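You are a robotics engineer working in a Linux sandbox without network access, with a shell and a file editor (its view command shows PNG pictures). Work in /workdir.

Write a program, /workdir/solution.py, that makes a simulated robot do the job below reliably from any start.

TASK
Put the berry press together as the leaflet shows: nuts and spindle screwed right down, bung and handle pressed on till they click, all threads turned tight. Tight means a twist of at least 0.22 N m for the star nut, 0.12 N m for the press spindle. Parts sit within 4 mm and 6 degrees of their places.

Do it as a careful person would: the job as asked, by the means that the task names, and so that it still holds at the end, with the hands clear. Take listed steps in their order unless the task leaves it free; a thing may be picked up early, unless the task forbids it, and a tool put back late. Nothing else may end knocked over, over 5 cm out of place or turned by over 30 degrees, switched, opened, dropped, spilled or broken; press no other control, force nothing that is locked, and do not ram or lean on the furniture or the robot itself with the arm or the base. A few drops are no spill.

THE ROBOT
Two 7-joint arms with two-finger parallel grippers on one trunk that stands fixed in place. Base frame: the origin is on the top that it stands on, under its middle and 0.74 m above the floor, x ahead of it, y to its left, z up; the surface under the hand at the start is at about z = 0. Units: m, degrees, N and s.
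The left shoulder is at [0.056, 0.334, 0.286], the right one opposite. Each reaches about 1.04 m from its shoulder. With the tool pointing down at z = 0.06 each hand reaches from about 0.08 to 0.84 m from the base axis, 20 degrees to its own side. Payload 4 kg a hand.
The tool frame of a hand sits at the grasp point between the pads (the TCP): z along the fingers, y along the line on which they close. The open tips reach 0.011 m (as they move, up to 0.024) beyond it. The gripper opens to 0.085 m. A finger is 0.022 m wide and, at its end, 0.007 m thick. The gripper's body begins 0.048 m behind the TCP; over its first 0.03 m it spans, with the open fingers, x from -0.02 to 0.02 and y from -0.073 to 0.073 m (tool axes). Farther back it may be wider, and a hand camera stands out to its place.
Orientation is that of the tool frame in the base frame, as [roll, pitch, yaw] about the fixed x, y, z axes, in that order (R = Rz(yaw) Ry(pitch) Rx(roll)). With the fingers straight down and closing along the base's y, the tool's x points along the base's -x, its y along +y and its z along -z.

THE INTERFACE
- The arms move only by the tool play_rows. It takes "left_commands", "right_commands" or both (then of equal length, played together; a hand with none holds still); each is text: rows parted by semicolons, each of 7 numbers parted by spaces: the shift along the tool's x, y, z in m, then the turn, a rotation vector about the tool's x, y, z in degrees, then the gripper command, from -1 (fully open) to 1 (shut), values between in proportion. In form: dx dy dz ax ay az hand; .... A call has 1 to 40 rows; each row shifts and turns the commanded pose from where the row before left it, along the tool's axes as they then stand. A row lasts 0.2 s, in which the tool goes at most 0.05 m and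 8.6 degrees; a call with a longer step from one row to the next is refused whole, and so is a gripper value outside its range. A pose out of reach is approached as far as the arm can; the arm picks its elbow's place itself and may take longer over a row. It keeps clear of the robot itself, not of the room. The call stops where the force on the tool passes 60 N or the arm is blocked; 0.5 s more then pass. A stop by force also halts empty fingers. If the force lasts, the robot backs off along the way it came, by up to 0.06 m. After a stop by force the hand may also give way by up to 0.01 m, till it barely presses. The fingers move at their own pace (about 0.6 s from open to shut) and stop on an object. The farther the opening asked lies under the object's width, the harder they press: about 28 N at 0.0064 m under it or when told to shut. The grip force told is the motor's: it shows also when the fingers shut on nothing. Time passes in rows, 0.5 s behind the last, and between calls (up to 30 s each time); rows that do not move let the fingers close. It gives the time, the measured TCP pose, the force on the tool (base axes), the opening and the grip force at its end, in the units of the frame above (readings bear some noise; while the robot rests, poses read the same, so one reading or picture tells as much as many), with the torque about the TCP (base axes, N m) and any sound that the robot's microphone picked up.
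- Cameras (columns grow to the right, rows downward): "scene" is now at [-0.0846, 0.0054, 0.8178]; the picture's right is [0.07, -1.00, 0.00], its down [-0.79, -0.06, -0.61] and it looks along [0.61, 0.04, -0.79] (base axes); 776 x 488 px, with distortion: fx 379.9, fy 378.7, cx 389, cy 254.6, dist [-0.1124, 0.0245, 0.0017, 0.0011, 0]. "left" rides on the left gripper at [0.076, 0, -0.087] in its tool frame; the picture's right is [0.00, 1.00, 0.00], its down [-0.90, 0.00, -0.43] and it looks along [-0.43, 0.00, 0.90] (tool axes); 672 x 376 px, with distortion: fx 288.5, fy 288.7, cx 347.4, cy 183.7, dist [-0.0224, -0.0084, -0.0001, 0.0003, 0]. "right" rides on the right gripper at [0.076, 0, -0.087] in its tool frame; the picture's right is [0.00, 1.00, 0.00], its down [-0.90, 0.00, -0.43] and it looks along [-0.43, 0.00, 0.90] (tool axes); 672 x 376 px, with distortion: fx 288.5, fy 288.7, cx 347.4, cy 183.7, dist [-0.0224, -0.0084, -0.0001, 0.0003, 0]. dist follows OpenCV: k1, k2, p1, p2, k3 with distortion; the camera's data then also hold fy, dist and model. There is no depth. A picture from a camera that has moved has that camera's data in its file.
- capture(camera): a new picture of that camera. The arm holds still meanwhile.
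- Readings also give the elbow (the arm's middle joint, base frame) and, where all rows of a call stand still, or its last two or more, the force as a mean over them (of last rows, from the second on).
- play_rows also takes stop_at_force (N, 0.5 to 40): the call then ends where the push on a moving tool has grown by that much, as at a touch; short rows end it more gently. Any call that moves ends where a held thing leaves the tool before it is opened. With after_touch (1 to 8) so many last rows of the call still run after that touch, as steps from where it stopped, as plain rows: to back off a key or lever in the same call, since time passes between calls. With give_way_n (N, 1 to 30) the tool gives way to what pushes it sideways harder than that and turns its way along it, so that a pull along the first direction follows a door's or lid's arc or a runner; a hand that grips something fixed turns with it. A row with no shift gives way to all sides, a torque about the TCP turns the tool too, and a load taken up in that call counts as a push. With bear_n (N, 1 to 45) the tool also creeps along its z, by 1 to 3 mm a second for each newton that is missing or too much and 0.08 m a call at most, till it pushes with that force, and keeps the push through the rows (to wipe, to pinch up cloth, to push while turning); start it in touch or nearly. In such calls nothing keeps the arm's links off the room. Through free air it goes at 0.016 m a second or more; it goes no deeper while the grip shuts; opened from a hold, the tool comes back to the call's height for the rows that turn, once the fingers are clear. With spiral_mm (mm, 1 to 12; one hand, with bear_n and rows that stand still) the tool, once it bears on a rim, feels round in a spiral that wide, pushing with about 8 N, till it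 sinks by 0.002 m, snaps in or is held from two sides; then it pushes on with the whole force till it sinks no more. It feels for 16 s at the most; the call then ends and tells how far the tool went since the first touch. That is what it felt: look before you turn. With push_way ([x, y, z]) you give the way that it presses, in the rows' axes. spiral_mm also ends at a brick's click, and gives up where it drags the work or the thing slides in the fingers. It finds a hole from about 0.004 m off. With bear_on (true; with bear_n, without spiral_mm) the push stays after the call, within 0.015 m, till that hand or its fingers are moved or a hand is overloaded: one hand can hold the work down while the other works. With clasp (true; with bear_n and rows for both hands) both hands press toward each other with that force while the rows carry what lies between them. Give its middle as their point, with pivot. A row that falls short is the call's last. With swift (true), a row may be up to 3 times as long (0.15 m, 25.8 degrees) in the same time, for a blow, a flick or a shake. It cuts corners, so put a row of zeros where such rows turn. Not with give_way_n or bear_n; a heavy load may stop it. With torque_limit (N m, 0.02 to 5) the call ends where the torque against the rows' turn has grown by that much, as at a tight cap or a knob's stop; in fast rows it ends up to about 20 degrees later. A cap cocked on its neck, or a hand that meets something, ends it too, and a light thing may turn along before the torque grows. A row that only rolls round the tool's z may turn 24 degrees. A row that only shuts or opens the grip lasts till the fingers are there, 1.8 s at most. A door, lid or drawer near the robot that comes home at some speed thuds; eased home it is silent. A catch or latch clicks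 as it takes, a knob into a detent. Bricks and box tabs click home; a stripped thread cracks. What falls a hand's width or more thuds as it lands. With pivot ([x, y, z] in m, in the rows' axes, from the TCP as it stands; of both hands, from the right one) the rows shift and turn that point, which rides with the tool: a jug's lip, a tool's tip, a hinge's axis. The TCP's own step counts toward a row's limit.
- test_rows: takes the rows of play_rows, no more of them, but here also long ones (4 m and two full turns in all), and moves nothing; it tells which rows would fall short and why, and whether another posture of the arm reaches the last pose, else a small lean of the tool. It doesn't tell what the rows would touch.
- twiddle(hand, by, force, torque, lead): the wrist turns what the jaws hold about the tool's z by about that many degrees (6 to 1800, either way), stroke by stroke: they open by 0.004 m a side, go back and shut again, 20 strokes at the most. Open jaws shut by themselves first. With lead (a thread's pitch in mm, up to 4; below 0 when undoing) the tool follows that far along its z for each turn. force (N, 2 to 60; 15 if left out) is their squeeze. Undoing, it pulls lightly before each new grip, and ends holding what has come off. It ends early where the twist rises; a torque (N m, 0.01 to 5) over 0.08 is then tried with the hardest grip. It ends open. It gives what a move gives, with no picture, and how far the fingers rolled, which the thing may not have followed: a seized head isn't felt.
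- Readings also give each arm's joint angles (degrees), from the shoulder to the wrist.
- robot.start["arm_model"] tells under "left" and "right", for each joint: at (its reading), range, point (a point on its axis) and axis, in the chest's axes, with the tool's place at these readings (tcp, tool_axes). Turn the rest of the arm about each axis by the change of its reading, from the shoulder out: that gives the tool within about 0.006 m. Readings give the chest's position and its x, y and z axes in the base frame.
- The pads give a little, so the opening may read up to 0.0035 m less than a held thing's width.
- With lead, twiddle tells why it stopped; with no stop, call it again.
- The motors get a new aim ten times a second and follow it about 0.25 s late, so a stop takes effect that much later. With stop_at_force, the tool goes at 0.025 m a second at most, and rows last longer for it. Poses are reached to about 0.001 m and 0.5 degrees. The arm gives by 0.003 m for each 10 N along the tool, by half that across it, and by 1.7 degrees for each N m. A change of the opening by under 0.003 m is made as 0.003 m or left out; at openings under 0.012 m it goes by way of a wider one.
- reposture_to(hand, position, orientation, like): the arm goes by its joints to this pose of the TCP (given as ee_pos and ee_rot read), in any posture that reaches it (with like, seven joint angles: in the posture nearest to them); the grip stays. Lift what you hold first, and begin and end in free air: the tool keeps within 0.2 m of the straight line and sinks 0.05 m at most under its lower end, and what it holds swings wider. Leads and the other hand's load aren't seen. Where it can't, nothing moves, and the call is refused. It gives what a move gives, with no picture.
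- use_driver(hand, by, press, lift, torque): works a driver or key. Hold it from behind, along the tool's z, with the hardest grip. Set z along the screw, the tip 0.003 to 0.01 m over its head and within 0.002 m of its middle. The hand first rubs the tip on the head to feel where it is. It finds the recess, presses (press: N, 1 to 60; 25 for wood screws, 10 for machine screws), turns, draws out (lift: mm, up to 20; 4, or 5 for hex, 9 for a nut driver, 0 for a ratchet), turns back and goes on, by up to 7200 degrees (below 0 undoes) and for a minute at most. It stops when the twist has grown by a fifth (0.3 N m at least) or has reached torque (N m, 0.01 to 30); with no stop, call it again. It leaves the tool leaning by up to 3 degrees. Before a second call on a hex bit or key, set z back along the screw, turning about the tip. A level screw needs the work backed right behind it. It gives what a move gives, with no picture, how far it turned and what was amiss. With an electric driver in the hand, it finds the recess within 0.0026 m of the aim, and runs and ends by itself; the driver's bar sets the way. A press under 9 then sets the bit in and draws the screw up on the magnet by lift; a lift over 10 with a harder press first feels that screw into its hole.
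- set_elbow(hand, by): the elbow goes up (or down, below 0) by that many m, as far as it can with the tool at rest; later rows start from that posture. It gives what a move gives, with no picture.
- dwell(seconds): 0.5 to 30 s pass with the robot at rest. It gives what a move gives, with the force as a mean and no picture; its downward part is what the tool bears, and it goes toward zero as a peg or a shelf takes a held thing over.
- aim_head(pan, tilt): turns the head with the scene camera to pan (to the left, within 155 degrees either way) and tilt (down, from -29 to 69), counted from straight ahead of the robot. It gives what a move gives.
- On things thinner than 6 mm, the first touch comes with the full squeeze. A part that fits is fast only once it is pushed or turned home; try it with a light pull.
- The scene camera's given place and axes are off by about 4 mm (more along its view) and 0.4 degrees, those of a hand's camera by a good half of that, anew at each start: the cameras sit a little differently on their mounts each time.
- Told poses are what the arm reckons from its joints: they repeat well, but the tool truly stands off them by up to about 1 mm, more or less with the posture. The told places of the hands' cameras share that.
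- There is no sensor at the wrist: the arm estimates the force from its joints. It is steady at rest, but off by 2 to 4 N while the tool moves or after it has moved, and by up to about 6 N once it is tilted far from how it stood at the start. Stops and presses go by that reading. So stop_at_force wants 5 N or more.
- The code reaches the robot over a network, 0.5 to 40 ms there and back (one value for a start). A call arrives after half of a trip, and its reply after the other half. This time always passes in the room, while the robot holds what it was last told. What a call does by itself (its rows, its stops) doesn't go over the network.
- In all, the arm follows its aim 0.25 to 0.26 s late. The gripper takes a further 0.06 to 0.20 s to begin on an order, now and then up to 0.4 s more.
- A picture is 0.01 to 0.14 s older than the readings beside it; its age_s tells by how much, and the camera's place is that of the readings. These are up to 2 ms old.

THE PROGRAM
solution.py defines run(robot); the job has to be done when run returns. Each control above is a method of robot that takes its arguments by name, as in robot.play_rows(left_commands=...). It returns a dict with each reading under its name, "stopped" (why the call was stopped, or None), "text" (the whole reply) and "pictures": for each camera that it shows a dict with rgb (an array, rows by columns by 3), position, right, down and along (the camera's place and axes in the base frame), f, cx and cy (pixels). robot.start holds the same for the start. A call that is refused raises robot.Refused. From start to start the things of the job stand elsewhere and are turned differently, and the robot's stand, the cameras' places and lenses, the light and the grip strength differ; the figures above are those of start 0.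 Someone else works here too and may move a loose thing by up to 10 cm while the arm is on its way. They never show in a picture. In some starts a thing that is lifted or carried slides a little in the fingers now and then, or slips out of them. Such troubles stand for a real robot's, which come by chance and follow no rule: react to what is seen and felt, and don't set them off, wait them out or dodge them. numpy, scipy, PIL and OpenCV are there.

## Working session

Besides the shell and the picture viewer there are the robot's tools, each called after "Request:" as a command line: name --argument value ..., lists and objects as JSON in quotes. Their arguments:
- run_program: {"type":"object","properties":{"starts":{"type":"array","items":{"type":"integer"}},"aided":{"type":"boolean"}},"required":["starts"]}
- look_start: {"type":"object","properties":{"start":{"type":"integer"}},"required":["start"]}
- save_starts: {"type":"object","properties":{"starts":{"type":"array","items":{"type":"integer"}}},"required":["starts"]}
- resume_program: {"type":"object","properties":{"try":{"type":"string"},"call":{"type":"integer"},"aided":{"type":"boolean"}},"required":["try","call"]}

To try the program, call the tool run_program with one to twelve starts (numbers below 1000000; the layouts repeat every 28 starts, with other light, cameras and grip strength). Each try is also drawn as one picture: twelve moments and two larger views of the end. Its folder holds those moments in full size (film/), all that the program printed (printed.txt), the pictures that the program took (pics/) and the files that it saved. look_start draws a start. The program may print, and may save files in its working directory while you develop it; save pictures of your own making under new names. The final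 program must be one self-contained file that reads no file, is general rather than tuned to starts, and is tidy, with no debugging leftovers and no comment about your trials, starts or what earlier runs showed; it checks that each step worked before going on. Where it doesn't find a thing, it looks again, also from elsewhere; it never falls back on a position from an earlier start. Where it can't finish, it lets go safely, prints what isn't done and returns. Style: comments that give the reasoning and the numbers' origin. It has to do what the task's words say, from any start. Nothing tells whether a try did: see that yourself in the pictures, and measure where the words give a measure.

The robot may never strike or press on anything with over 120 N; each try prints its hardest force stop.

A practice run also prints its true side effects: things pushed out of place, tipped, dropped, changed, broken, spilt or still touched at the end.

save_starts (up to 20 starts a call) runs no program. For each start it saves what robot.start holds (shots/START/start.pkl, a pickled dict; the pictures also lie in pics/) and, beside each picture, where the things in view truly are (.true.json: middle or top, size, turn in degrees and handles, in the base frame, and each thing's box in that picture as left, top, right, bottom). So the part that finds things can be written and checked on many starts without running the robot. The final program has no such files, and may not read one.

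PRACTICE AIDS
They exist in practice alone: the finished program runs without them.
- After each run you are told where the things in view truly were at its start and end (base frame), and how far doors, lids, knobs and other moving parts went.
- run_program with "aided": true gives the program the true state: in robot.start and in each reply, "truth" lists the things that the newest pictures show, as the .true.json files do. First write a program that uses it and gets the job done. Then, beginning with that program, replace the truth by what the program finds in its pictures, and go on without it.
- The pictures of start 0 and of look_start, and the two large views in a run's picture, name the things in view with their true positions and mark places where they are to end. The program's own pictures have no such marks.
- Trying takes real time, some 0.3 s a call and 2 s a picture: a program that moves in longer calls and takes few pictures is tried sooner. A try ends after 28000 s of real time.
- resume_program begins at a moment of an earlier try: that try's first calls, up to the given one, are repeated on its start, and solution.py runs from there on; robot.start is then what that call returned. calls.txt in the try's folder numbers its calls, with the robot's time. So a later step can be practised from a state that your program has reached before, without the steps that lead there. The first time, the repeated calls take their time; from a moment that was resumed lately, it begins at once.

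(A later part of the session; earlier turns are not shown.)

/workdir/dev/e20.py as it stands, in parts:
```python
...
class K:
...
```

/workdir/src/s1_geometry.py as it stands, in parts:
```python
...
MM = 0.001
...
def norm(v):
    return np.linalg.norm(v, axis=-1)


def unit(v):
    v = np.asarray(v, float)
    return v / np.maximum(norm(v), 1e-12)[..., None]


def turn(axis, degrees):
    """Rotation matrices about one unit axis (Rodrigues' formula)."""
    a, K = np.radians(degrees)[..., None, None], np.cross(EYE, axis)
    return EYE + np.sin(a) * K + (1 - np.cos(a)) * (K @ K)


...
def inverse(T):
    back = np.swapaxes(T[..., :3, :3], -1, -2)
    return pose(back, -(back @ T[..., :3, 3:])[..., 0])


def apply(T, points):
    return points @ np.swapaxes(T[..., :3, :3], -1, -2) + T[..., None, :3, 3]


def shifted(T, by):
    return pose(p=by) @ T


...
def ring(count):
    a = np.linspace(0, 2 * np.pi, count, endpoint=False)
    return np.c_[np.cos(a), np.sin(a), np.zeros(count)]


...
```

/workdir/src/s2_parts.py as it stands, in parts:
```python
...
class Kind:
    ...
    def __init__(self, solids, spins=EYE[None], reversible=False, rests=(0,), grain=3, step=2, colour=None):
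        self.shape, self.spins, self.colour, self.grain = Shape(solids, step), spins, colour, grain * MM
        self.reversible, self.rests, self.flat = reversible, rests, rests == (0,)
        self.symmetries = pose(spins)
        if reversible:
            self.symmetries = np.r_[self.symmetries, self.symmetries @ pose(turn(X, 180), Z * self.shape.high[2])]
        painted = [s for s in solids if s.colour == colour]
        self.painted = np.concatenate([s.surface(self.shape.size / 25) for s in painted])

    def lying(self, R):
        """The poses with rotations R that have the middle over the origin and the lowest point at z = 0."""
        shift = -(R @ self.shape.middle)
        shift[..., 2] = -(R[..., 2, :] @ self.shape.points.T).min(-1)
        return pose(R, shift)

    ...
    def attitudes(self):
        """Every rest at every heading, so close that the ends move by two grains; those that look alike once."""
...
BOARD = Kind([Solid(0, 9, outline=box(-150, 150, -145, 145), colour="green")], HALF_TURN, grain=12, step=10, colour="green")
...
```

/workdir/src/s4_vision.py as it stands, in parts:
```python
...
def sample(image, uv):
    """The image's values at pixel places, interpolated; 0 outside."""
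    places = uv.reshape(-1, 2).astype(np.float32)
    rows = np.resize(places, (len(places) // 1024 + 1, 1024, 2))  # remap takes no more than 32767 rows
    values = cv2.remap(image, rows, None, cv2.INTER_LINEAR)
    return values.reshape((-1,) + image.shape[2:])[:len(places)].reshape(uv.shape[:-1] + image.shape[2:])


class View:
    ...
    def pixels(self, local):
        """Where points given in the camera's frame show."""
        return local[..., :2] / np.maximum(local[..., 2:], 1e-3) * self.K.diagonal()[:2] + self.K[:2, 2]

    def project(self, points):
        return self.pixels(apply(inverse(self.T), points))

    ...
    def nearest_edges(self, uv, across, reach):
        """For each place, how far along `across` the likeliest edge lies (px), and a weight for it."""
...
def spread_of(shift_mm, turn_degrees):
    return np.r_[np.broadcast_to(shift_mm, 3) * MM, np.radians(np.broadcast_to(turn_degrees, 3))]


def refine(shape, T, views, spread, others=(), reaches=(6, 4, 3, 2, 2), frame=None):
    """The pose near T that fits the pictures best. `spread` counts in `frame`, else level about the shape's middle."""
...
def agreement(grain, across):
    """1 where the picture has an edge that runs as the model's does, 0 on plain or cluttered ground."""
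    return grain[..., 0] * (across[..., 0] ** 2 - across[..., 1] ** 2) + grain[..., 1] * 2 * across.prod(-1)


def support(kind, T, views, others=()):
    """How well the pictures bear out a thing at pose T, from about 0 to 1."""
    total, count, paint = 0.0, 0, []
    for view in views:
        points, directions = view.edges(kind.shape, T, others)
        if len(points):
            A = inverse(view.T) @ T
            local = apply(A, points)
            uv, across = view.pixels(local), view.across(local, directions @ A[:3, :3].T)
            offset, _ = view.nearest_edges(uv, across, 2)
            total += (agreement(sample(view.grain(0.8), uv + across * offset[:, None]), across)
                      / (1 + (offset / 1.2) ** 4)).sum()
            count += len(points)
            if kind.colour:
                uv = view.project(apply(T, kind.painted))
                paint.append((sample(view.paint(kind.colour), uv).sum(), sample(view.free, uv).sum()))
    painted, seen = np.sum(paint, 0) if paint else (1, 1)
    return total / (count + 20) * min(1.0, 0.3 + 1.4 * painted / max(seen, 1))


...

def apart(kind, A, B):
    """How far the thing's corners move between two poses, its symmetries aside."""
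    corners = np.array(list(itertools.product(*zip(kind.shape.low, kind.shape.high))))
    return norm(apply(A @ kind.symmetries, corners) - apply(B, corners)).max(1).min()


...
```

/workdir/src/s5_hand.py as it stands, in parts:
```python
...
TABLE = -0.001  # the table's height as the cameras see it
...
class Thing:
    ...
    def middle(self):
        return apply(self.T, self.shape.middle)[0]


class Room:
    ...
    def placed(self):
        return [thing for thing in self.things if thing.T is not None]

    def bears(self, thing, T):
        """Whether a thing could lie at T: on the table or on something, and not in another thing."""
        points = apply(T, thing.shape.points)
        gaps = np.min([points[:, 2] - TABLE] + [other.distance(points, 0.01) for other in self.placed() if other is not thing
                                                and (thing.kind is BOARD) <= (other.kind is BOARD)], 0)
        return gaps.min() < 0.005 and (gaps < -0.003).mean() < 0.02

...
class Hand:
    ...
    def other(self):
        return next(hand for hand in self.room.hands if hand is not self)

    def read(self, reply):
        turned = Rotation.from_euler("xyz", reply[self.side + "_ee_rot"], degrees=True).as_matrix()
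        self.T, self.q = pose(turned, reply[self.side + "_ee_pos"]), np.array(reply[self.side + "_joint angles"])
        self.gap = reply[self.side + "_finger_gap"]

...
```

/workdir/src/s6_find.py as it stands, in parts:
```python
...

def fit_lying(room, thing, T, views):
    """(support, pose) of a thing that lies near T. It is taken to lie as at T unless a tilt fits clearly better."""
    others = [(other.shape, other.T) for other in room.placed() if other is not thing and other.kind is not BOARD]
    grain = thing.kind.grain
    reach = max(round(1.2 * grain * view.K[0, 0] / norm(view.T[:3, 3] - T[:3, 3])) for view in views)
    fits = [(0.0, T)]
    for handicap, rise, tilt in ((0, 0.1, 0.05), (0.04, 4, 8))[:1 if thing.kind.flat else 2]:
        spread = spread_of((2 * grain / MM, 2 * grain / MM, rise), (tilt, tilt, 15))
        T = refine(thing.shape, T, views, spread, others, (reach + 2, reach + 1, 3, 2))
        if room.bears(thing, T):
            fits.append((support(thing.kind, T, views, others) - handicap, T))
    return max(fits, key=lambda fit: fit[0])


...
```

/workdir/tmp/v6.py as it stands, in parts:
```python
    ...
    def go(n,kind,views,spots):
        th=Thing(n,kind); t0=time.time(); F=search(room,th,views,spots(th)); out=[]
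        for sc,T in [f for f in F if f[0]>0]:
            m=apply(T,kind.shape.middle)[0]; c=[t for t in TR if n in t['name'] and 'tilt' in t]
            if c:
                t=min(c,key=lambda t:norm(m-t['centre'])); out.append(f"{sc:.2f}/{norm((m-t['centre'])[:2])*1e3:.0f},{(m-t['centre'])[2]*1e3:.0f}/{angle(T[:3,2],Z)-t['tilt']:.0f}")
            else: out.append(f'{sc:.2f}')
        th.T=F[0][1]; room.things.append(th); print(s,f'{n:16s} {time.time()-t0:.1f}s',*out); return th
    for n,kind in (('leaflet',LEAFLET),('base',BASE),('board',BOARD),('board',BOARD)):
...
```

```bash
cd /workdir && python - <<'E'
s=open('/workdir/src/s4_vision.py').read()
a=s.index("def support("); b=s.index("def apart(")
s=s[:a]+'''def balance(offsets, across):
    """Weights for edge points that favour rare directions, so that one long straight edge proves little."""
    outward = across * np.sign((offsets * across).sum(1))[:, None]
    crowd = np.exp(8 * (outward @ outward.T - 1)).sum(1) ** -0.7
    return crowd / crowd.mean()


def support(kind, T, views, others=()):
    """How well the pictures bear out a thing at pose T, from about 0 to 1."""
    total, count, paint = 0.0, 0, []
    for view in views:
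        points, directions = view.edges(kind.shape, T, others)
        if len(points):
            A = inverse(view.T) @ T
            local = apply(A, points)
            uv, across = view.pixels(local), view.across(local, directions @ A[:3, :3].T)
            offset, _ = view.nearest_edges(uv, across, 2)
            found = agreement(sample(view.grain(0.8), uv + across * offset[:, None]), across) / (1 + (offset / 1.2) ** 4)
            total += found @ balance(uv - uv.mean(0), across)
            count += len(points)
            if kind.colour:
                uv = view.project(apply(T, kind.painted))
                paint.append((sample(view.paint(kind.colour), uv).sum(), sample(view.free, uv).sum()))
    painted, seen = np.sum(paint, 0) if paint else (1, 1)
    support.paint = painted / max(seen, 1)
    return total / (count + 20) * min(1.0, 0.2 + painted / max(seen, 1) / kind.painted_share)


# Directions spread evenly over the sphere, about 13 degrees apart, for which outlines are kept.
_height = np.linspace(-0.996, 0.996, 240)
BEARINGS = np.einsum("nij,nj->ni", turn(Z, 137.508 * np.arange(240)), np.outer(np.sqrt(1 - _height ** 2), X) + np.outer(_height, Z))


@functools.lru_cache(None)
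def outline(kind, bearing):
    """48 of the edge points that show from one of the BEARINGS, with their directions."""
    shape, way = kind.shape, BEARINGS[bearing]
    edges = np.stack(shape.edges(shape.middle + way * max(0.35, 2 * shape.size)))
    share = balance(edges[0] - shape.middle, unit(np.cross(edges[1], way))).cumsum()
    return edges[:, np.searchsorted(share, (np.arange(48) + 0.5) / 48 * share[-1])]


def candidates(kind, views, spots, attitudes, count):
    """The poses, some mm or a turn apart, whose outline fits the pictures best with the thing on one of `spots`."""
    shape = kind.shape
    if kind.colour:  # only where some of its paint shows in most of the pictures
        paint, seen = 0, 1e-3
        for view in views:
            width = int(0.6 * shape.size * view.K[0, 0] / norm(view.T[:3, 3] - spots.mean(0))) | 1
            uv = view.project(spots + Z * min(shape.middle[2], 0.015))
            free = sample(view.free, uv)
            paint, seen = paint + (sample(cv2.blur(view.paint(kind.colour), (width, width)), uv) > 0.12) * free, seen + free
        spots = spots[paint / seen > 0.6]
    found = []
    cells = np.floor(spots[:, :2] / max(0.06, 8 * kind.grain))
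    for cell in np.unique(cells, axis=0):
        here = spots[(cells == cell).all(1)]
        total, seen = 0, 20.0 * len(views)  # so that what shows in few of the pictures counts for less
        for view in views:
            A = inverse(view.T) @ shifted(attitudes, here.mean(0))
            bearings = (inverse(A)[:, :3, 3] - shape.middle) @ BEARINGS.T
            points, directions = np.stack([outline(kind, b) for b in bearings.argmax(1)], 1)
            local = apply(A, points)
            across = view.across(local, directions @ np.swapaxes(A[:, :3, :3], 1, 2))
            moves = (here - here.mean(0)) @ view.T[:3, :3]
            blur = round(0.45 * kind.grain * view.K[0, 0] / norm(local.mean((0, 1))))
            grain = sample(view.grain(min(max(blur, 1), 5)), view.pixels(local + moves[:, None, None]))
            total, seen = total + agreement(grain, across).sum(-1), seen + grain[..., 2].sum(-1)
        scores = total / seen
        for i, j in zip(*np.unravel_index(np.argsort(-scores, axis=None)[:300], scores.shape)):
            found.append((scores[i, j], shifted(attitudes[j], here[i])))
    kept = []
    for score, T in sorted(found, key=lambda f: -f[0]):
        if len(kept) < count and all(apart(kind, T, other) > 3 * kind.grain for other in kept):
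            kept.append(T)
    return kept


'''+s[b:]
open('/workdir/src/s4_vision.py','w').write(s)
s=open('/workdir/src/s2_parts.py').read()
s=s.replace("self.reversible, self.rests, self.flat = reversible, rests, rests == (0,)","self.reversible, self.rests, self.flat, self.painted_share = reversible, rests, rests == (0,), 0.6")
open('/workdir/src/s2_parts.py','w').write(s)
s=open('/workdir/src/s5_hand.py').read()
s=s.replace("return gaps.min() < 0.005 and (gaps < -0.003).mean() < 0.02","return abs(gaps.min()) < 0.005")
open('/workdir/src/s5_hand.py','w').write(s)
s=open('/workdir/src/s6_find.py').read()
s=s[:s.index("def fit_lying")]+'''def fit_lying(room, thing, T, views, tilt):
    """(support, pose) of a thing that lies near T, and within about `tilt` degrees of how it does there."""
    others = [(other.shape, other.T) for other in room.placed() if other is not thing and other.kind is not BOARD]
    grain = thing.kind.grain
    reach = max(round(grain * view.K[0, 0] / norm(view.T[:3, 3] - T[:3, 3])) for view in views)
    spread = spread_of((2 * grain / MM, 2 * grain / MM, tilt / 2), (tilt, tilt, 15))
    T = refine(thing.shape, T, views, spread, others, (reach + 2, reach + 1, 3, 2))
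    return support(thing.kind, T, views, others) * room.bears(thing, T), T


def search(room, thing, views, spots):
    """(support, pose) of the best place for a thing among the spots."""
    kind = thing.kind
    rough = candidates(kind, views, spots, kind.attitudes, 6)
    fits = [(0.0, None)] + [fit_lying(room, thing, T, views, 0.1) for T in rough]
    for T in [] if kind.flat else rough[:2]:
        # A part may lean, as on a board's edge. That has to fit clearly better to be believed.
        leans = np.concatenate([turn(axis, (0, 7, 14, 21)) for axis in ring(12)]) @ T[:3, :3]
        near = np.mgrid[-3:4, -3:4, 0:2].reshape(3, -1).T * (kind.grain, kind.grain, BOARD.shape.high[2])
        near += apply(T, kind.shape.middle)[0] * (1, 1, 0) + TABLE * Z
        for leaning in candidates(kind, views, near, kind.lying(leans), 2):
            score, leaning = fit_lying(room, thing, leaning, views, 5)
            fits.append((score - 0.05, leaning))
    return sorted(fits, key=lambda fit: -fit[0])
'''
open('/workdir/src/s6_find.py','w').write(s)
s=open('/workdir/tmp/v6.py').read()
s=s.replace("for sc,T in [f for f in F if f[0]>0]:","for k,(sc,T) in enumerate([f for f in F if f[0]>0]):\n            if len(out)>2 or any(apart(kind,T,f[1])<.005 for f in F[:k]): continue")
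s=s.replace("th.T=F[0][1];","th.T=F[0][1]; th.T is None or support(kind,th.T,views); out.append(f'paint {support.paint:.2f}');")
open('/workdir/tmp/v6.py','w').write(s)
E
cat > tmp/all6.sh <<'E'
export OMP_NUM_THREADS=1 OPENBLAS_NUM_THREADS=1; python tmp/v6.py 1 2 6 > tmp/o1.txt & python tmp/v6.py 21 24 26 > tmp/o2.txt; wait; cat tmp/o1.txt tmp/o2.txt | grep -v "leaflet\|board\|tall\|low\|base" | sort -k2,3 -s | awk '{$2="";print}'
E
bash tmp/all6.sh
```

```text
1  plate 1.7s 0.74/0,-1/0 0.36/1,2/153 0.36/3,2/153 paint 0.96
2  plate 0.9s 0.72/1,-1/0 0.69/1,-2/0 0.32/3,2/153 paint 0.96
6  plate 1.0s 0.74/1,-3/0 0.72/1,-2/1 0.34/4,2/153 paint 0.90
21  plate 1.3s 0.75/1,-1/0 0.71/1,-2/0 0.35/3,-10/161 paint 0.91
24  plate 0.9s 0.73/1,-1/0 0.69/1,-1/0 0.31/3,-8/160 paint 0.95
26  plate 1.1s 0.66/3,-1/0 0.63/3,-2/1 0.32/5,2/153 paint 0.96
1  bung 0.8s 0.34/1,-1/1 0.23/16,-1/1 0.17/3,-1/1 paint 0.80
2  bung 0.8s 0.28/0,-1/1 0.17/2,-1/1 0.13/10,8/-93 paint 0.84
6  bung 0.7s 0.28/1,-1/1 0.21/1,-6/3 0.09/19,-1/1 paint 0.76
21  bung 0.8s 0.12/16,-1/1 0.11/22,8/-93 0.10/19,-1/1 paint 0.31
24  bung 0.8s 0.35/11,-3/-15 0.32/3,-1/-1 0.31/12,-1/-1 paint 0.85
26  bung 0.8s 0.37/1,-1/-2 0.24/7,8/-96 0.22/10,-1/-96 paint 0.89
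1  basket 4.5s 0.48/0,-2/0 0.22/2,3/6 0.14/11,-2/0 paint 0.72
2  basket 3.4s 0.41/0,-2/0 0.20/5,4/7 0.15/6,-3/8 paint 0.75
6  basket 3.1s 0.43/1,-2/0 0.17/3,3/7 0.14/11,-2/0 paint 0.77
21  basket 4.3s 0.39/1,-1/-1 0.16/6,-3/-4 0.16/2,-8/-10 paint 0.83
24  basket 3.4s 0.44/0,-2/0 0.40/1,-2/0 0.18/6,-4/7 paint 0.76
26  basket 3.4s 0.40/2,-2/0 0.17/12,-1/0 0.15/5,6/3 paint 0.81
1  handle 3.5s 0.45/1,-3/1 0.38/2,-1/180 0.34/2,-3/175 paint 0.69
2  handle 1.7s 0.40/0,1/2 0.35/1,-0/2 0.28/1,4/142 paint 0.69
6  handle 2.8s 0.47/2,-4/-1 0.34/1,-1/-180 0.28/2,-1/-90 paint 0.77
21  handle 2.2s 0.43/1,-3/3 0.36/1,-1/180 0.27/2,-1/90 paint 0.62
24  handle 3.6s 0.42/2,-3/1 0.37/2,-1/180 0.31/1,-1/90 paint 0.79
26  handle 2.5s 0.41/1,-1/-0 0.39/1,-2/-1 0.29/5,-1/20 paint 0.73
1  spindle 2.1s 0.31/1,-1/-0 0.22/5,-4/-4 0.21/1,-1/0 paint 0.68
2  spindle 1.1s 0.36/326,33/-79 0.36/326,33/-82 0.30/325,25/-81 paint 0.75
6  spindle 1.6s 0.32/3,-1/0 0.32/2,0/7 0.31/2,-1/0 paint 0.82
21  spindle 1.3s 0.36/1,-1/3 0.24/5,-1/3 0.15/4,-1/3 paint 0.62
24  spindle 2.2s 0.30/2,-1/0 0.20/203,-1/0 0.18/209,-1/0 paint 0.80
26  spindle 1.5s 0.31/2,-1/-0 0.23/4,-1/-0 0.21/5,-1/7 paint 0.60
1  yoke 2.5s 0.71/1,-10/178 0.70/1,-3/0 0.34/3,-1/180 paint 0.81
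2  yoke 2.0s 0.70/0,-1/0 0.70/0,-6/180 0.47/3,-1/180 paint 0.80
6  yoke 1.7s 0.67/1,-3/3 0.67/1,-10/180 0.34/1,-1/180 paint 0.85
21  yoke 2.5s 0.71/1,-9/179 0.71/1,-1/0 0.42/2,-1/180 paint 0.83
24  yoke 2.3s 0.56/1,-9/179 0.53/1,-3/0 0.34/9,-1/180 paint 0.77
26  yoke 1.8s 0.77/0,-1/0 0.74/0,-8/180 0.48/2,-1/0 paint 0.86
1  sleeve 5.1s 0.65/1,-1/0 0.58/1,-2/0 0.29/98,-1/0 paint 1.00
1  sleeve 4.9s 0.61/1,-2/0 0.42/1,-1/0 0.31/1,-11/1 paint 1.00
2  sleeve 5.4s 0.57/0,-1/0 0.44/0,-1/0 0.20/133,-58/90 paint 1.00
2  sleeve 5.5s 0.44/0,-1/0 0.20/133,-58/90 0.19/79,-58/90 paint 1.00
6  sleeve 5.4s 0.54/1,-1/0 0.47/1,-1/0 0.40/1,-6/2 paint 1.00
6  sleeve 4.9s 0.47/1,-1/0 0.32/1,-11/1 0.19/286,-67/90 paint 1.00
21  sleeve 4.9s 0.56/1,-1/0 0.54/0,-1/0 0.38/0,-6/1 paint 1.00
21  sleeve 4.6s 0.54/0,-1/0 0.38/0,-6/1 0.18/161,-58/90 paint 1.00
24  sleeve 4.6s 0.50/1,-1/0 0.47/2,-3/0 0.28/2,-10/0 paint 1.00
24  sleeve 4.7s 0.47/2,-3/0 0.28/2,-10/0 0.15/1,-8/2 paint 1.00
26  sleeve 5.0s 0.60/1,-1/0 0.58/1,-1/0 0.31/1,-10/0 paint 1.00
26  sleeve 4.9s 0.58/1,-1/0 0.31/1,-10/0 0.25/1,-58/90 paint 1.00
1  nut 2.2s 0.57/1,-3/1 0.57/1,-3/2 0.32/2,-1/180 paint 0.71
1  nut 1.7s 0.57/1,-3/2 0.50/0,-1/0 0.37/1,-5/12 paint 0.70
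2  nut 1.3s 0.58/1,-1/0 0.45/2,1/11 0.40/2,0/16 paint 0.78
2  nut 1.2s 0.46/2,1/11 0.40/2,0/16 0.35/2,0/15 paint 0.79
6  nut 1.7s 0.53/1,-3/2 0.52/0,-3/2 0.27/4,-1/180 paint 0.72
6  nut 1.7s 0.52/0,-3/2 0.51/1,-1/0 0.29/2,-5/15 paint 0.75
21  nut 1.4s 0.56/1,-1/0 0.27/3,-1/180 0.26/2,3/52 paint 0.70
21  nut 1.0s 0.55/0,-1/0 0.46/1,-1/0 0.35/1,-3/7 paint 0.70
24  nut 2.3s 0.56/1,-4/2 0.47/3,-1/0 0.44/2,-5/14 paint 0.71
24  nut 2.1s 0.44/4,-1/0 0.31/3,-6/8 0.21/4,-1/180 paint 0.69
26  nut 1.6s 0.62/0,-1/0 0.60/1,-1/0 0.35/3,3/52 paint 0.75
26  nut 1.6s 0.60/1,-1/0 0.55/1,-1/7 paint 0.71
1  ram 4.2s 0.65/0,1/0 0.15/241,-20/110 0.12/19,-20/110 paint 0.86
2  ram 4.0s 0.65/1,-1/0 0.22/8,-2/0 0.17/8,-2/0 paint 0.89
6  ram 3.6s 0.74/1,-1/0 0.52/5,-3/8 0.17/24,-29/110 paint 0.83
21  ram 4.2s 0.65/2,1/-1 0.32/8,1/-14 0.21/6,-8/-14 paint 0.89
24  ram 4.3s 0.69/1,-1/0 0.30/5,-1/0 0.14/223,-20/110 paint 0.88
26  ram 3.8s 0.65/1,-2/0 0.26/6,-1/0 0.23/5,-2/0 paint 0.87
```

```bash
cd /workdir && python -c "
import cv2,numpy as np
cv2.imwrite('tmp/a.png',np.vstack([cv2.imread('tmp/f21.png')[:1052],cv2.imread('tmp/f2.png')[:526]]))"
```

```text
(no output)
```

View /workdir/tmp/a.png

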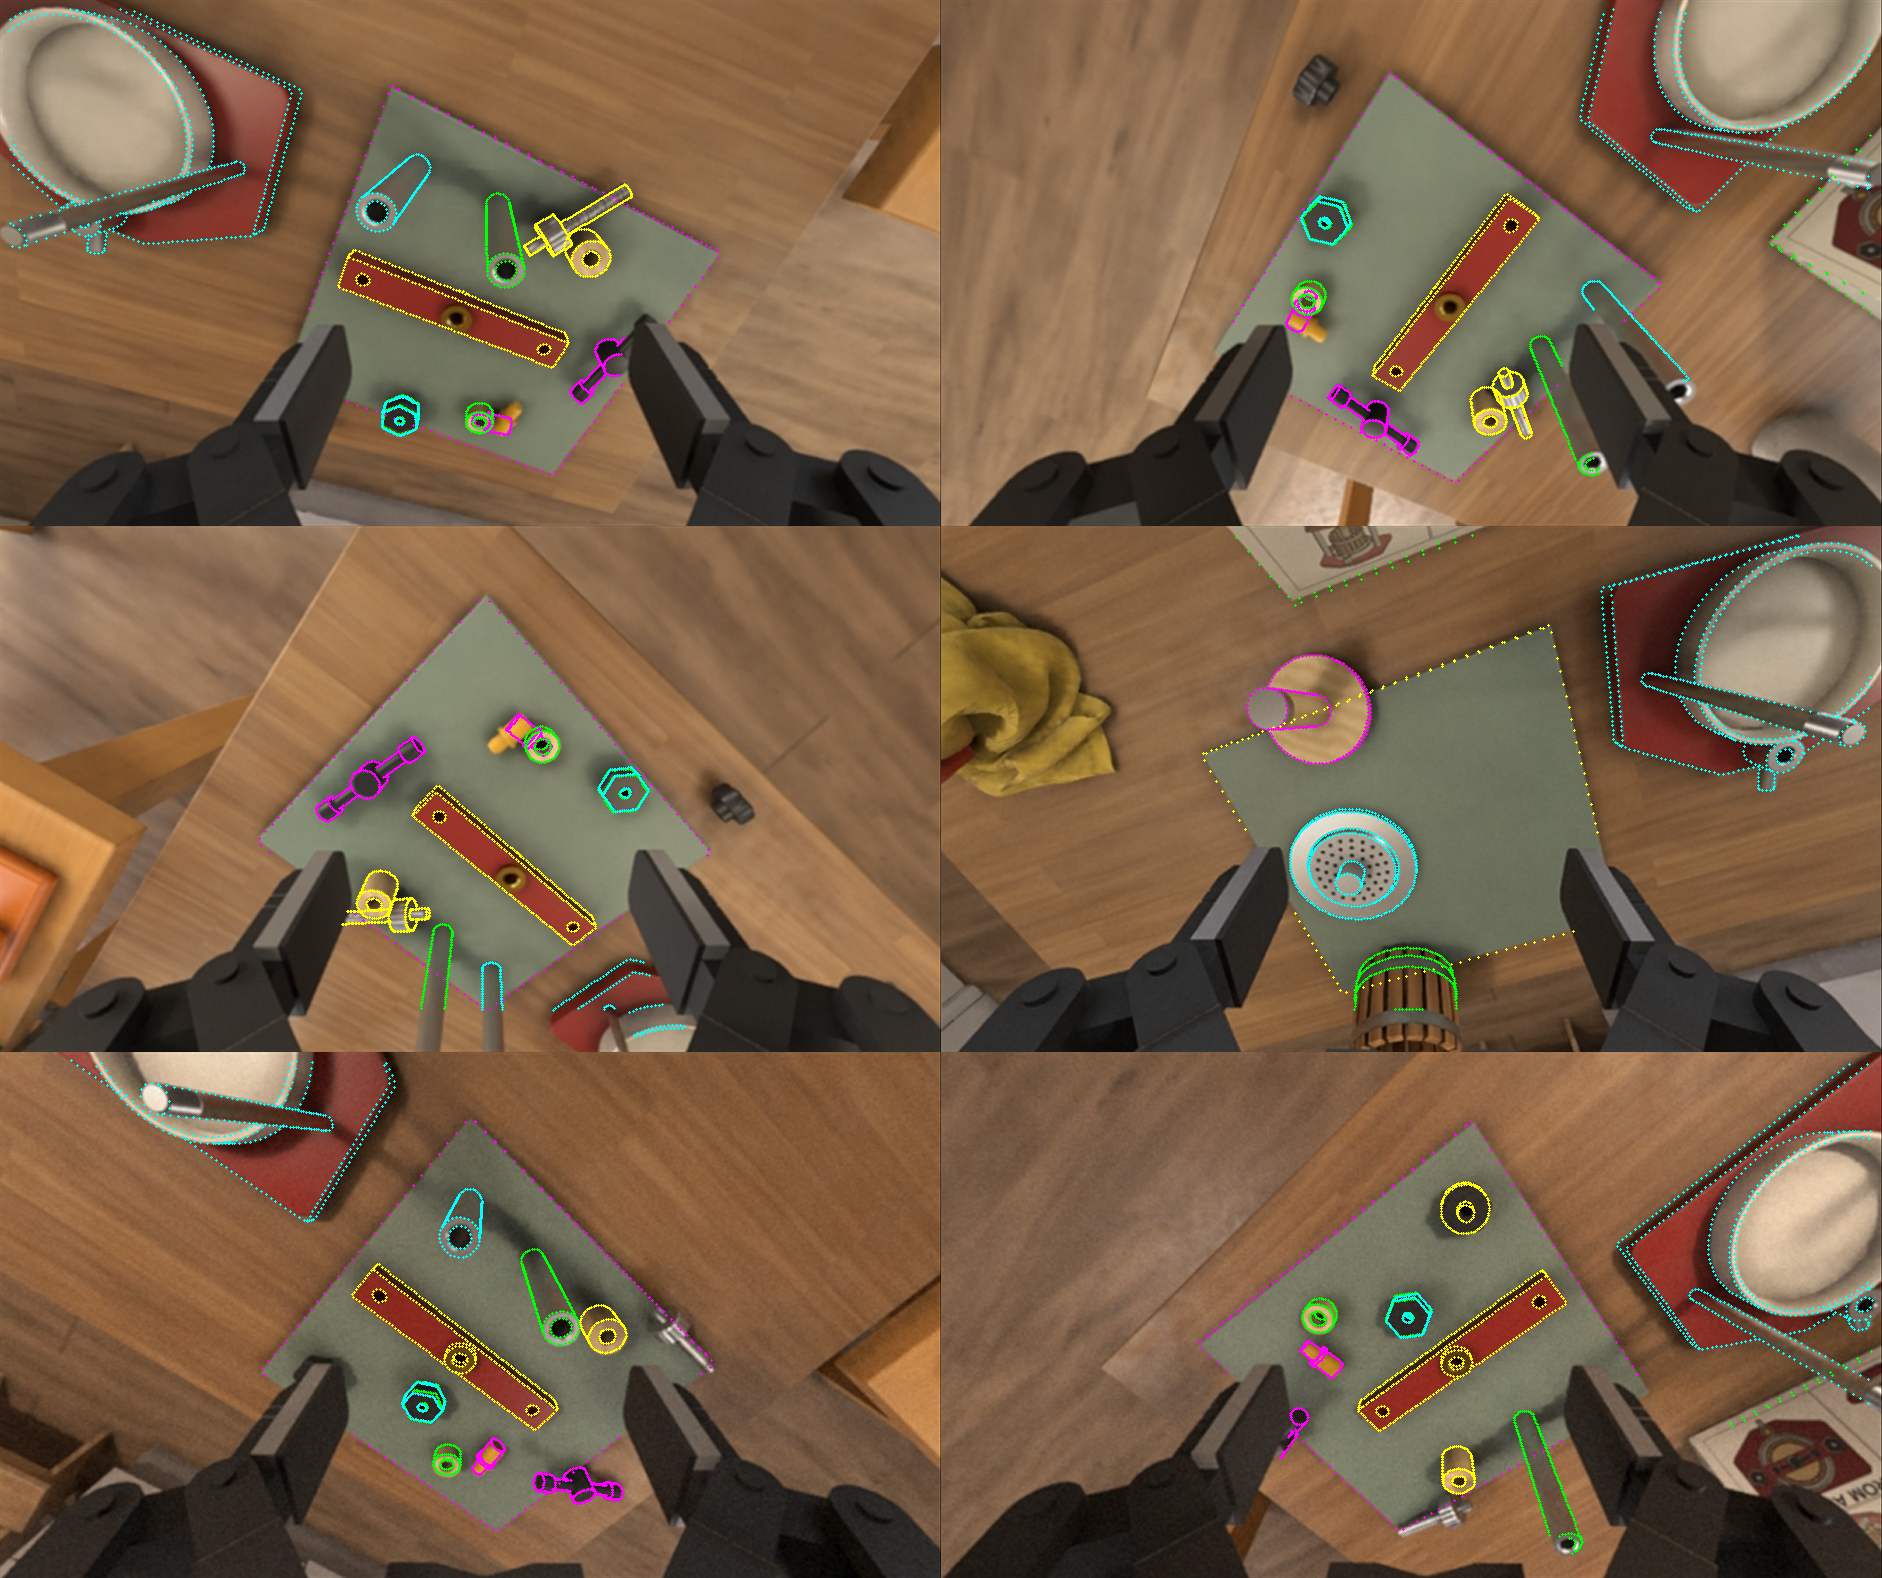

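```bash
cd /workdir && cut -c1-260 runs/011_start0/printed.txt | tail -22; echo; cut -c1-260 runs/014_start0/printed.txt | tail -14; echo; cut -c1-260 runs/018_start0/printed.txt | tail -12; grep -n "twiddle" dev/*.py | cut -c1-220
```

```text
bung grip t 12.7 [0.5749, 0.3514, 0.0352] [179.9, 0.0, -128.5] F [0.1, -0.4, 0.0] T [0.06, 0.02, -0.07] gap 0.012 27.7 []
bung up t 15.5 [0.5741, 0.352, 0.2349] [-179.8, 0.2, -128.5] F [-1.7, -0.1, 1.5] T [0.06, -0.32, -0.02] gap 0.012 27.9 []
handover 144.97081510754282 [ 0.17 -0.65  0.74] (np.float64(20.02984488945029), np.float64(24.16068594233289))
pre t 28.0 [0.5748, -0.0247, 0.3218] [-140.1, -14.5, 31.3] F [0.9, 1.3, -2.1] T [0.03, 0.09, 0.09] gap 0.0256 0.1 []
at t 30.6 [0.5675, 0.0023, 0.2923] [-140.3, -15.0, 31.8] F [-0.6, 0.6, -1.1] T [-0.16, -0.24, -0.06] gap 0.0256 0.0 []
[0.56748318 0.00187602 0.29233101]
shut t 31.6 [0.5674, 0.0024, 0.2925] [-140.3, -15.0, 31.8] F [-0.7, 0.6, -0.5] T [0.03, 0.02, 0.03] gap 0.0164 27.9 []
shut t 31.6 [0.551, 0.0391, 0.2711] [156.7, 50.7, 103.4] F [-1.2, -0.5, 0.2] T [0.18, 0.1, 0.12] gap 0.012 27.8 []
free t 34.7 [0.5675, 0.0024, 0.2923] [-140.3, -15.0, 31.9] F [-0.7, 1.2, -0.9] T [-0.23, 0.01, -0.04] gap 0.0164 27.8 []
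above t 46.1 [0.5188, 0.0398, 0.0941] [-179.8, 0.1, 97.0] F [-0.7, -1.0, 0.5] T [0.1, -0.21, -0.06] gap 0.0164 27.5 []
touch t 48.8 [0.5207, 0.04, 0.079] [179.9, 0.1, 97.0] F [0.4, -0.3, 0.7] T [0.26, -0.22, 0.16] gap 0.0164 27.7 ["stopped in row 11 (right hand): the force on the tool changed by as much as was asked; the commanded pose now lies on the row's line, as far along 
bear15 t 52.4 [0.5207, 0.04, 0.0719] [179.7, 0.1, 96.9] F [-1.3, -3.0, 13.6] T [-0.22, -0.05, -0.02] gap 0.0164 27.8 ['heard: snap']
bear25 t 54.9 [0.5209, 0.04, 0.0718] [179.8, -0.1, 97.0] F [-4.9, -6.0, 24.9] T [-0.34, -0.01, -0.02] gap 0.0164 27.6 []

[12.8, 60.8, -80.4, 72.6, 59.3, 90.0, 67.6]
back t 578.2 [0.4538, -0.0527, 0.1946] [-180.0, -0.1, 90.1] F [-0.8, -0.8, 0.9] T [0.32, -0.19, -0.01] gap 0.046 0.2 []
shut t 579.6 [0.4542, -0.0526, 0.1948] [179.9, 0.0, 90.1] F [-0.6, 0.1, 1.1] T [0.16, -0.34, -0.03] gap 0.032 27.9 []
turn t 583.1 [0.4528, -0.0547, 0.1942] [-179.7, -0.1, -150.5] F [-2.0, -3.0, 2.9] T [0.13, -0.03, -0.13] gap 0.032 27.4 []
[12.8, 60.8, -80.2, 72.6, 59.4, 90.0, 67.6]
back t 587.7 [0.4542, -0.0526, 0.1934] [180.0, 0.0, 90.4] F [-1.4, -1.3, 1.2] T [0.16, -0.22, 0.0] gap 0.046 0.0 []
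shut t 589.3 [0.4543, -0.0526, 0.1934] [180.0, 0.0, 90.1] F [-1.0, -0.9, 1.8] T [0.23, -0.09, -0.1] gap 0.032 28.3 []
turn t 592.8 [0.4525, -0.0548, 0.1928] [-179.6, -0.2, -150.1] F [-5.2, -0.6, 0.6] T [-0.02, -0.14, 0.08] gap 0.032 27.7 []
[12.7, 61.0, -80.4, 72.8, 59.5, 89.9, 67.1]
back t 598.1 [0.454, -0.0529, 0.1921] [179.8, -0.4, 90.1] F [0.8, -0.6, 0.9] T [0.18, 0.08, -0.07] gap 0.046 0.1 []
shut t 599.0 [0.4541, -0.0528, 0.1921] [179.8, -0.4, 90.1] F [0.8, -0.5, 1.1] T [0.16, 0.1, -0.06] gap 0.032 28.2 []
STOPPED stopped in row 2 (left hand): the torque grew by the amount asked; the commanded pose is now the measured one
turn t 599.9 [0.4544, -0.053, 0.192] [-180.0, -0.5, 75.3] F [-1.7, 0.5, 4.2] T [0.22, -0.24, -0.32] gap 0.032 27.5 ['stopped in row 2 (left hand): the torque grew by the amount asked; the commanded pose is now the measured one']
[76.8, 52.8, 71.3, 75.2, -48.7, 84.7, -85.2]

bear12 t 865.8 [0.4432, 0.0313, 0.2538] [-179.9, -0.4, -82.9] F [-2.0, -2.0, 10.8] T [0.16, -0.02, -0.06] gap 0.024 28.0 []
bear15 t 867.5 [0.4433, 0.0312, 0.2538] [-179.8, -0.4, -82.9] F [-2.4, -1.3, 14.1] T [0.18, 0.02, -0.06] gap 0.024 28.1 []
bear20 t 869.1 [0.4436, 0.031, 0.2536] [-179.6, -0.5, -82.9] F [-3.5, -0.3, 19.2] T [0.17, 0.0, -0.06] gap 0.024 27.8 []
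bear28 t 870.9 [0.443, 0.0306, 0.2488] [-179.5, -0.5, -82.9] F [-4.5, 1.5, 23.5] T [-0.02, 0.0, -0.17] gap 0.024 27.4 ['heard: snap']
pull t 872.9 [0.4429, 0.0307, 0.2488] [-179.6, -0.7, -83.0] F [0.5, -3.6, 1.4] T [0.18, 0.05, -0.08] gap 0.024 27.9 ["stopped in row 2 (left hand): the force on the tool changed by as much as was asked; the commanded pose now lies on the row's line, as far alo
dict_keys(['stopped', 'text', 'clock', 'left_ee_pos', 'left_ee_rot', 'left_force', 'left_ft_torque', 'left_finger_gap', 'left_gripper_force', 'left_joint angles', 'left_elbow', 'right_ee_pos', 'right_ee_rot', 'right_force', 'right_ft_torque', 'right_finger_gap
nut t 884.8 [0.4328, 0.1161, 0.1933] [179.9, 0.4, -87.1] F [-1.0, -0.7, 2.2] T [0.15, -0.08, 0.09] gap 0.05 0.0 []
tw0.35 t 896.7 [0.4333, 0.1163, 0.1931] [-179.9, 0.5, -88.1] F [-0.5, -0.3, 1.1] T [0.21, -0.01, -0.05] gap 0.0544 0.1 ['fingers rolled: 1.0', 'strokes: 2', 'stopped: the twist at the wrist rose to the torque asked for']
tw0.50 t 909.6 [0.4335, 0.1161, 0.1934] [179.9, 0.5, -91.7] F [0.9, -0.9, 1.0] T [0.23, 0.26, -0.11] gap 0.0548 0.1 ['fingers rolled: 31.0', 'strokes: 2', 'stopped: the twist at the wrist rose to the torque asked for']
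tw0.70 t 925.2 [0.4345, 0.1169, 0.1938] [179.9, 0.3, -122.4] F [-1.5, -0.6, 0.4] T [0.18, -0.17, -0.02] gap 0.0548 0.0 ['fingers rolled: 48.0', 'strokes: 2', 'stopped: the twist at the wrist rose to the torque asked for']
tw1.00 t 932.7 [0.4504, 0.116, 0.1924] [179.7, -0.2, 177.9] F [3.1, 1.4, -1.4] T [0.27, 0.07, 0.11] gap 0.0472 0.0 ['fingers rolled: 60.0', 'strokes: 1']
tw1.40 t 958.4 [0.4464, 0.0902, 0.1905] [179.9, 0.1, 134.2] F [0.3, -0.9, 0.7] T [0.18, 0.08, -0.02] gap 0.0 20.6 ['fingers rolled: 41.0', 'strokes: 1', 'stopped: the grip shut on nothing']
dev/e10.py:16:        r = b.do('twiddle', hand=h, by=360, force=15, lead=3.0, torque=0.2); rep(b, h, 'tw'); print(r['right_joint angles'])
dev/e11.py:4:        r = b.do('twiddle', hand=h, by=360, force=15, lead=3.5, torque=0.2); rep(b, h, 'tw')
dev/e13.py:15:        r = b.do('twiddle', hand=h, by=60, force=15, lead=1.5, torque=t); rep(b, h, 'tw%.2f' % t)
dev/e8.py:14:        r = b.do('twiddle', hand=h, by=360, force=15, lead=2.0, torque=0.3); rep(b, h, 'tw'); print({k: v for k, v in r.items() if not k.startswith(('left', 'right', 'text', 'chest'))}, r['left_joint angles'
dev/e9.py:4:        r = b.do('twiddle', hand=h, by=360, force=15, lead=1.5, torque=0.3); rep(b, h, 'tw'); print(r['text'][:300])
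dev/e9.py:7:    r = b.do('twiddle', hand=h, by=90, force=15, lead=1.5, torque=0.4); rep(b, h, 'tw again')
```

```bash
cd /workdir && cut -c1-330 runs/015_start0/printed.txt | tail -12; echo; cut -c1-330 runs/013_start0/printed.txt | grep -i -A3 "tw\|nut" | tail -14; sed -n 1,60p dev/lib2.py | cut -c1-200
```

```text
free t 645.0 [0.5184, -0.0029, 0.3282] [160.2, 33.1, -175.2] F [1.8, -0.8, -1.0] T [0.21, -0.08, 0.3] gap 0.0288 28.1 []
  fine 0 [-0.1 -0.1  0.1]
sp above t 658.6 [0.4433, 0.0313, 0.2781] [179.9, 0.1, 96.8] F [-0.4, 1.8, 0.4] T [-0.25, -0.23, -0.07] gap 0.0288 27.8 []
sp down t 660.3 [0.4439, 0.0311, 0.2516] [179.9, -0.2, 96.8] F [-0.4, -1.1, 0.4] T [-0.03, -0.3, -0.05] gap 0.0288 27.6 []
   expected z 0.258
bear t 662.4 [0.4438, 0.0311, 0.2516] [179.9, -0.2, 96.7] F [0.5, -2.6, 4.9] T [-0.05, -0.26, -0.03] gap 0.0288 27.3 []
tw t 685.1 [0.4443, 0.0306, 0.2475] [179.7, 0.5, -83.0] F [-1.5, 0.2, 0.7] T [-0.07, -0.29, 0.01] gap 0.044 0.1 ['fingers rolled: 360.0', 'strokes: 3']
[55.5, 32.9, 22.6, 74.1, -13.1, 75.5, -115.9]
tw t 718.3 [0.4443, 0.0309, 0.244] [179.6, 0.8, -83.3] F [0.3, -0.7, -0.2] T [0.19, -0.13, 0.15] gap 0.044 0.1 ['fingers rolled: 360.0', 'strokes: 3']
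[55.3, 32.9, 22.3, 74.7, -13.3, 74.8, -116.0]
tw t 751.4 [0.444, 0.0306, 0.2411] [179.9, 1.0, -83.5] F [-0.1, -0.2, 0.4] T [0.01, -0.21, 0.01] gap 0.044 0.1 ['fingers rolled: 360.0', 'strokes: 3']
[55.5, 32.8, 22.5, 75.6, -13.4, 73.6, -116.0]

   expected z 0.204
bear t 245.6 [0.4332, 0.1158, 0.2006] [179.9, 0.3, -85.3] F [0.2, 0.5, 3.7] T [-0.04, 0.13, 0.03] gap 0.032 27.4 []
tw t 277.7 [0.4335, 0.1145, 0.1993] [179.7, 0.8, -84.9] F [-0.1, 0.3, 0.7] T [0.04, 0.08, -0.09] gap 0.048 0.0 ['fingers rolled: 360.0', 'strokes: 4']
{'stopped': None, 'clock': 277.7, 'head pan, tilt': [4.1, 52.3], 'fingers rolled': 360.0, 'strokes': 4, 'pictures': {}} [5.4, 28.0, -36.3, 97.1, 18.9, 61.9, 37.1]
tw t 312.9 [0.4335, 0.1138, 0.1977] [179.7, 0.7, -85.1] F [-0.4, -0.3, 1.8] T [0.16, 0.07, -0.03] gap 0.048 0.1 ['fingers rolled: 360.0', 'strokes: 4']
{'stopped': None, 'clock': 312.9, 'head pan, tilt': [4.1, 52.3], 'fingers rolled': 360.0, 'strokes': 4, 'pictures': {}} [6.4, 27.7, -34.6, 97.3, 17.8, 61.3, 38.3]
tw t 347.8 [0.4335, 0.1143, 0.1961] [179.8, 0.8, -85.6] F [-0.5, -0.3, 0.7] T [0.05, 0.0, 0.03] gap 0.048 0.0 ['fingers rolled: 360.0', 'strokes: 4']
{'stopped': None, 'clock': 347.8, 'head pan, tilt': [4.1, 52.3], 'fingers rolled': 360.0, 'strokes': 4, 'pictures': {}} [7.2, 27.5, -33.5, 97.5, 17.5, 60.9, 39.1]
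tw t 382.6 [0.4334, 0.1142, 0.1954] [179.7, 0.7, -85.7] F [-1.5, 0.0, 1.1] T [0.2, -0.01, 0.07] gap 0.048 0.0 ['fingers rolled: 360.0', 'strokes: 4']
{'stopped': None, 'clock': 382.6, 'head pan, tilt': [4.1, 52.3], 'fingers rolled': 360.0, 'strokes': 4, 'pictures': {}} [7.4, 27.5, -33.0, 97.6, 17.2, 60.7, 39.6]
tw t 416.4 [0.4336, 0.1147, 0.1943] [178.8, 1.5, -86.1] F [-0.4, 0.7, 2.1] T [-0.11, 0.04, -0.04] gap 0.048 0.1 ['fingers rolled: 360.0', 'strokes: 4']
{'stopped': None, 'clock': 416.4, 'head pan, tilt': [4.1, 52.3], 'fingers rolled': 360.0, 'strokes': 4, 'pictures': {}} [9.9, 27.7, -29.7, 96.5, 15.5, 61.8, 41.5]
tw t 451.4 [0.433, 0.1142, 0.1932] [179.1, 1.4, -85.9] F [-1.1, -0.6, 0.7] T [0.08, -0.09, -0.1] gap 0.048 0.0 ['fingers rolled: 360.0', 'strokes: 4']
{'stopped': None, 'clock': 451.4, 'head pan, tilt': [4.1, 52.3], 'fingers rolled': 360.0, 'strokes': 4, 'pictures': {}} [10.2, 27.5, -29.4, 97.0, 15.5, 61.2, 41.1]
import builtins
def quiet(f, *a, **k):
    global print
    print = lambda *a, **k: None
    try: return f(*a, **k)
    finally: print = builtins.print
def rep(b, h, tag):
    r = b.last; t = r['text'].split('\n')
    extra = [l for l in t if not l.startswith(('left_', 'right_', 'chest', 'head', 'clock', 'left j', 'right j'))]
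    print(tag, 't', r['clock'], r[h + '_ee_pos'], r[h + '_ee_rot'], 'F', r[h + '_force'], 'T', r[h + '_ft_torque'], 'gap', r[h + '_finger_gap'], r[h + '_gripper_force'], extra)
def frame(z, x):
    z = np.array(z, float); z /= np.linalg.norm(z); x = np.array(x, float); x = x - z * (x @ z); x /= np.linalg.norm(x)
    return np.c_[x, np.cross(z, x), z]
def G(b, h, p, R):
    if not quiet(goto, b, h, p, R): print('REFUSED', h, p)
def M(b, h, p, R=None, **k):
    quiet(b.move, h, np.array(p), R, **k)
def GAP(b, h, g): quiet(b.gap, h, g)
def settle(b, h): b.play(h, [[0] * 6 + [b.grip[h]]] * 3)
def shot(b, h, name):
    settle(b, h); pic = b.cap(h, name); p, R = b.pose(h)
    pickle.dump(dict(pic=pic, p=p, R=R, gap=b.last[h + '_finger_gap']), open(name + '.pkl', 'wb'))
BC = np.array([.4434, .0313, 0]); BR = Rz(96.9)
def B(x, y, z): return BC + BR @ [x, y, z]
def pick(b, h, p, R, gap, tag, up=0.12):
    p = np.array(p); G(b, h, [p[0], p[1], max(.25, p[2] + .06)], R); GAP(b, h, gap)
    M(b, h, p + [0, 0, .03], R); M(b, h, p, R, step=.01); settle(b, h); GAP(b, h, 0); rep(b, h, tag + ' grip')
    M(b, h, p + [0, 0, up], R); shot(b, h, tag + '_held'); rep(b, h, tag + ' up')
def G(b, h, p, R):
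    if not quiet(goto, b, h, p, R): raise Exception('refused %s %s' % (h, p))
def find_handover(b, gL, gRs, at):
    """gL: (R,p) of the left tool in the part frame; gRs: the same for the right tool."""
    best = None; rng = np.random.default_rng(0)
    for Rp in Rot.random(1500, rng).as_matrix():
        RL = Rp @ gL[0]
        if RL[2, 2] > -0.2 or RL[1, 2] > -0.2: continue
        qL, mL = b.arms['left'].best(at + Rp @ gL[1], RL, np.array(b.last['left_joint angles']))
        for g in gRs:
            RR = Rp @ g[0]
            if RR[2, 2] > -0.2 or RR[1, 2] < 0.2: continue
            qR, mR = b.arms['right'].best(at + Rp @ g[1], RR, np.array(b.last['right_joint angles']))
            mR = min(mR, b.arms['right'].best(at + Rp @ g[1] - RR[:, 2] * .13, RR, qR)[1])
            c = np.abs(qL - b.last['left_joint angles']).max() + np.abs(qR - b.last['right_joint angles']).max() + 20 * max(0, 20 - min(mL, mR))
            if best is None or c < best[0]: best = (c, Rp, g, mL, mR)
    print('handover', best[0], best[1][:, 2].round(2), best[3:]); return best[1], best[2]
def handover(b, gL, gRs, gapR, gapL, tag):
    at = np.array([.56, .03, .26]); Rp, g = find_handover(b, gL, gRs, at)
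    RL, pL, RR, pR = Rp @ gL[0], at + Rp @ gL[1], Rp @ g[0], at + Rp @ g[1]; a = -RR[:, 2]
    G(b, 'left', pL, RL)
    G(b, 'right', pR + a * .12, RR); GAP(b, 'right', gapR); M(b, 'right', pR + a * .04, RR); shot(b, 'right', tag + 'ho0'); rep(b, 'right', 'pre')
    M(b, 'right', pR, RR, step=.01); shot(b, 'right', tag + 'ho1'); rep(b, 'right', 'at'); print(pR)
    GAP(b, 'right', 0); rep(b, 'right', 'shut'); rep(b, 'left', 'shut')
    GAP(b, 'left', gapL); M(b, 'left', pL - RL[:, 2] * .1, RL); shot(b, 'right', tag + 'ho2'); rep(b, 'right', 'free')
    G(b, 'left', [.5, .35, .3], down(60))
def fine(b, h, p, R, n=2):
    for k in range(n):
        b.play(h, b.rows(h, [(np.array(p), R)]) + [[0] * 6 + [b.grip[h]]] * 2)
        e = (b.pose(h)[0] - p) * 1000
        if np.abs(e).max() < .35: break
    print('  fine', k, e.round(1))
```

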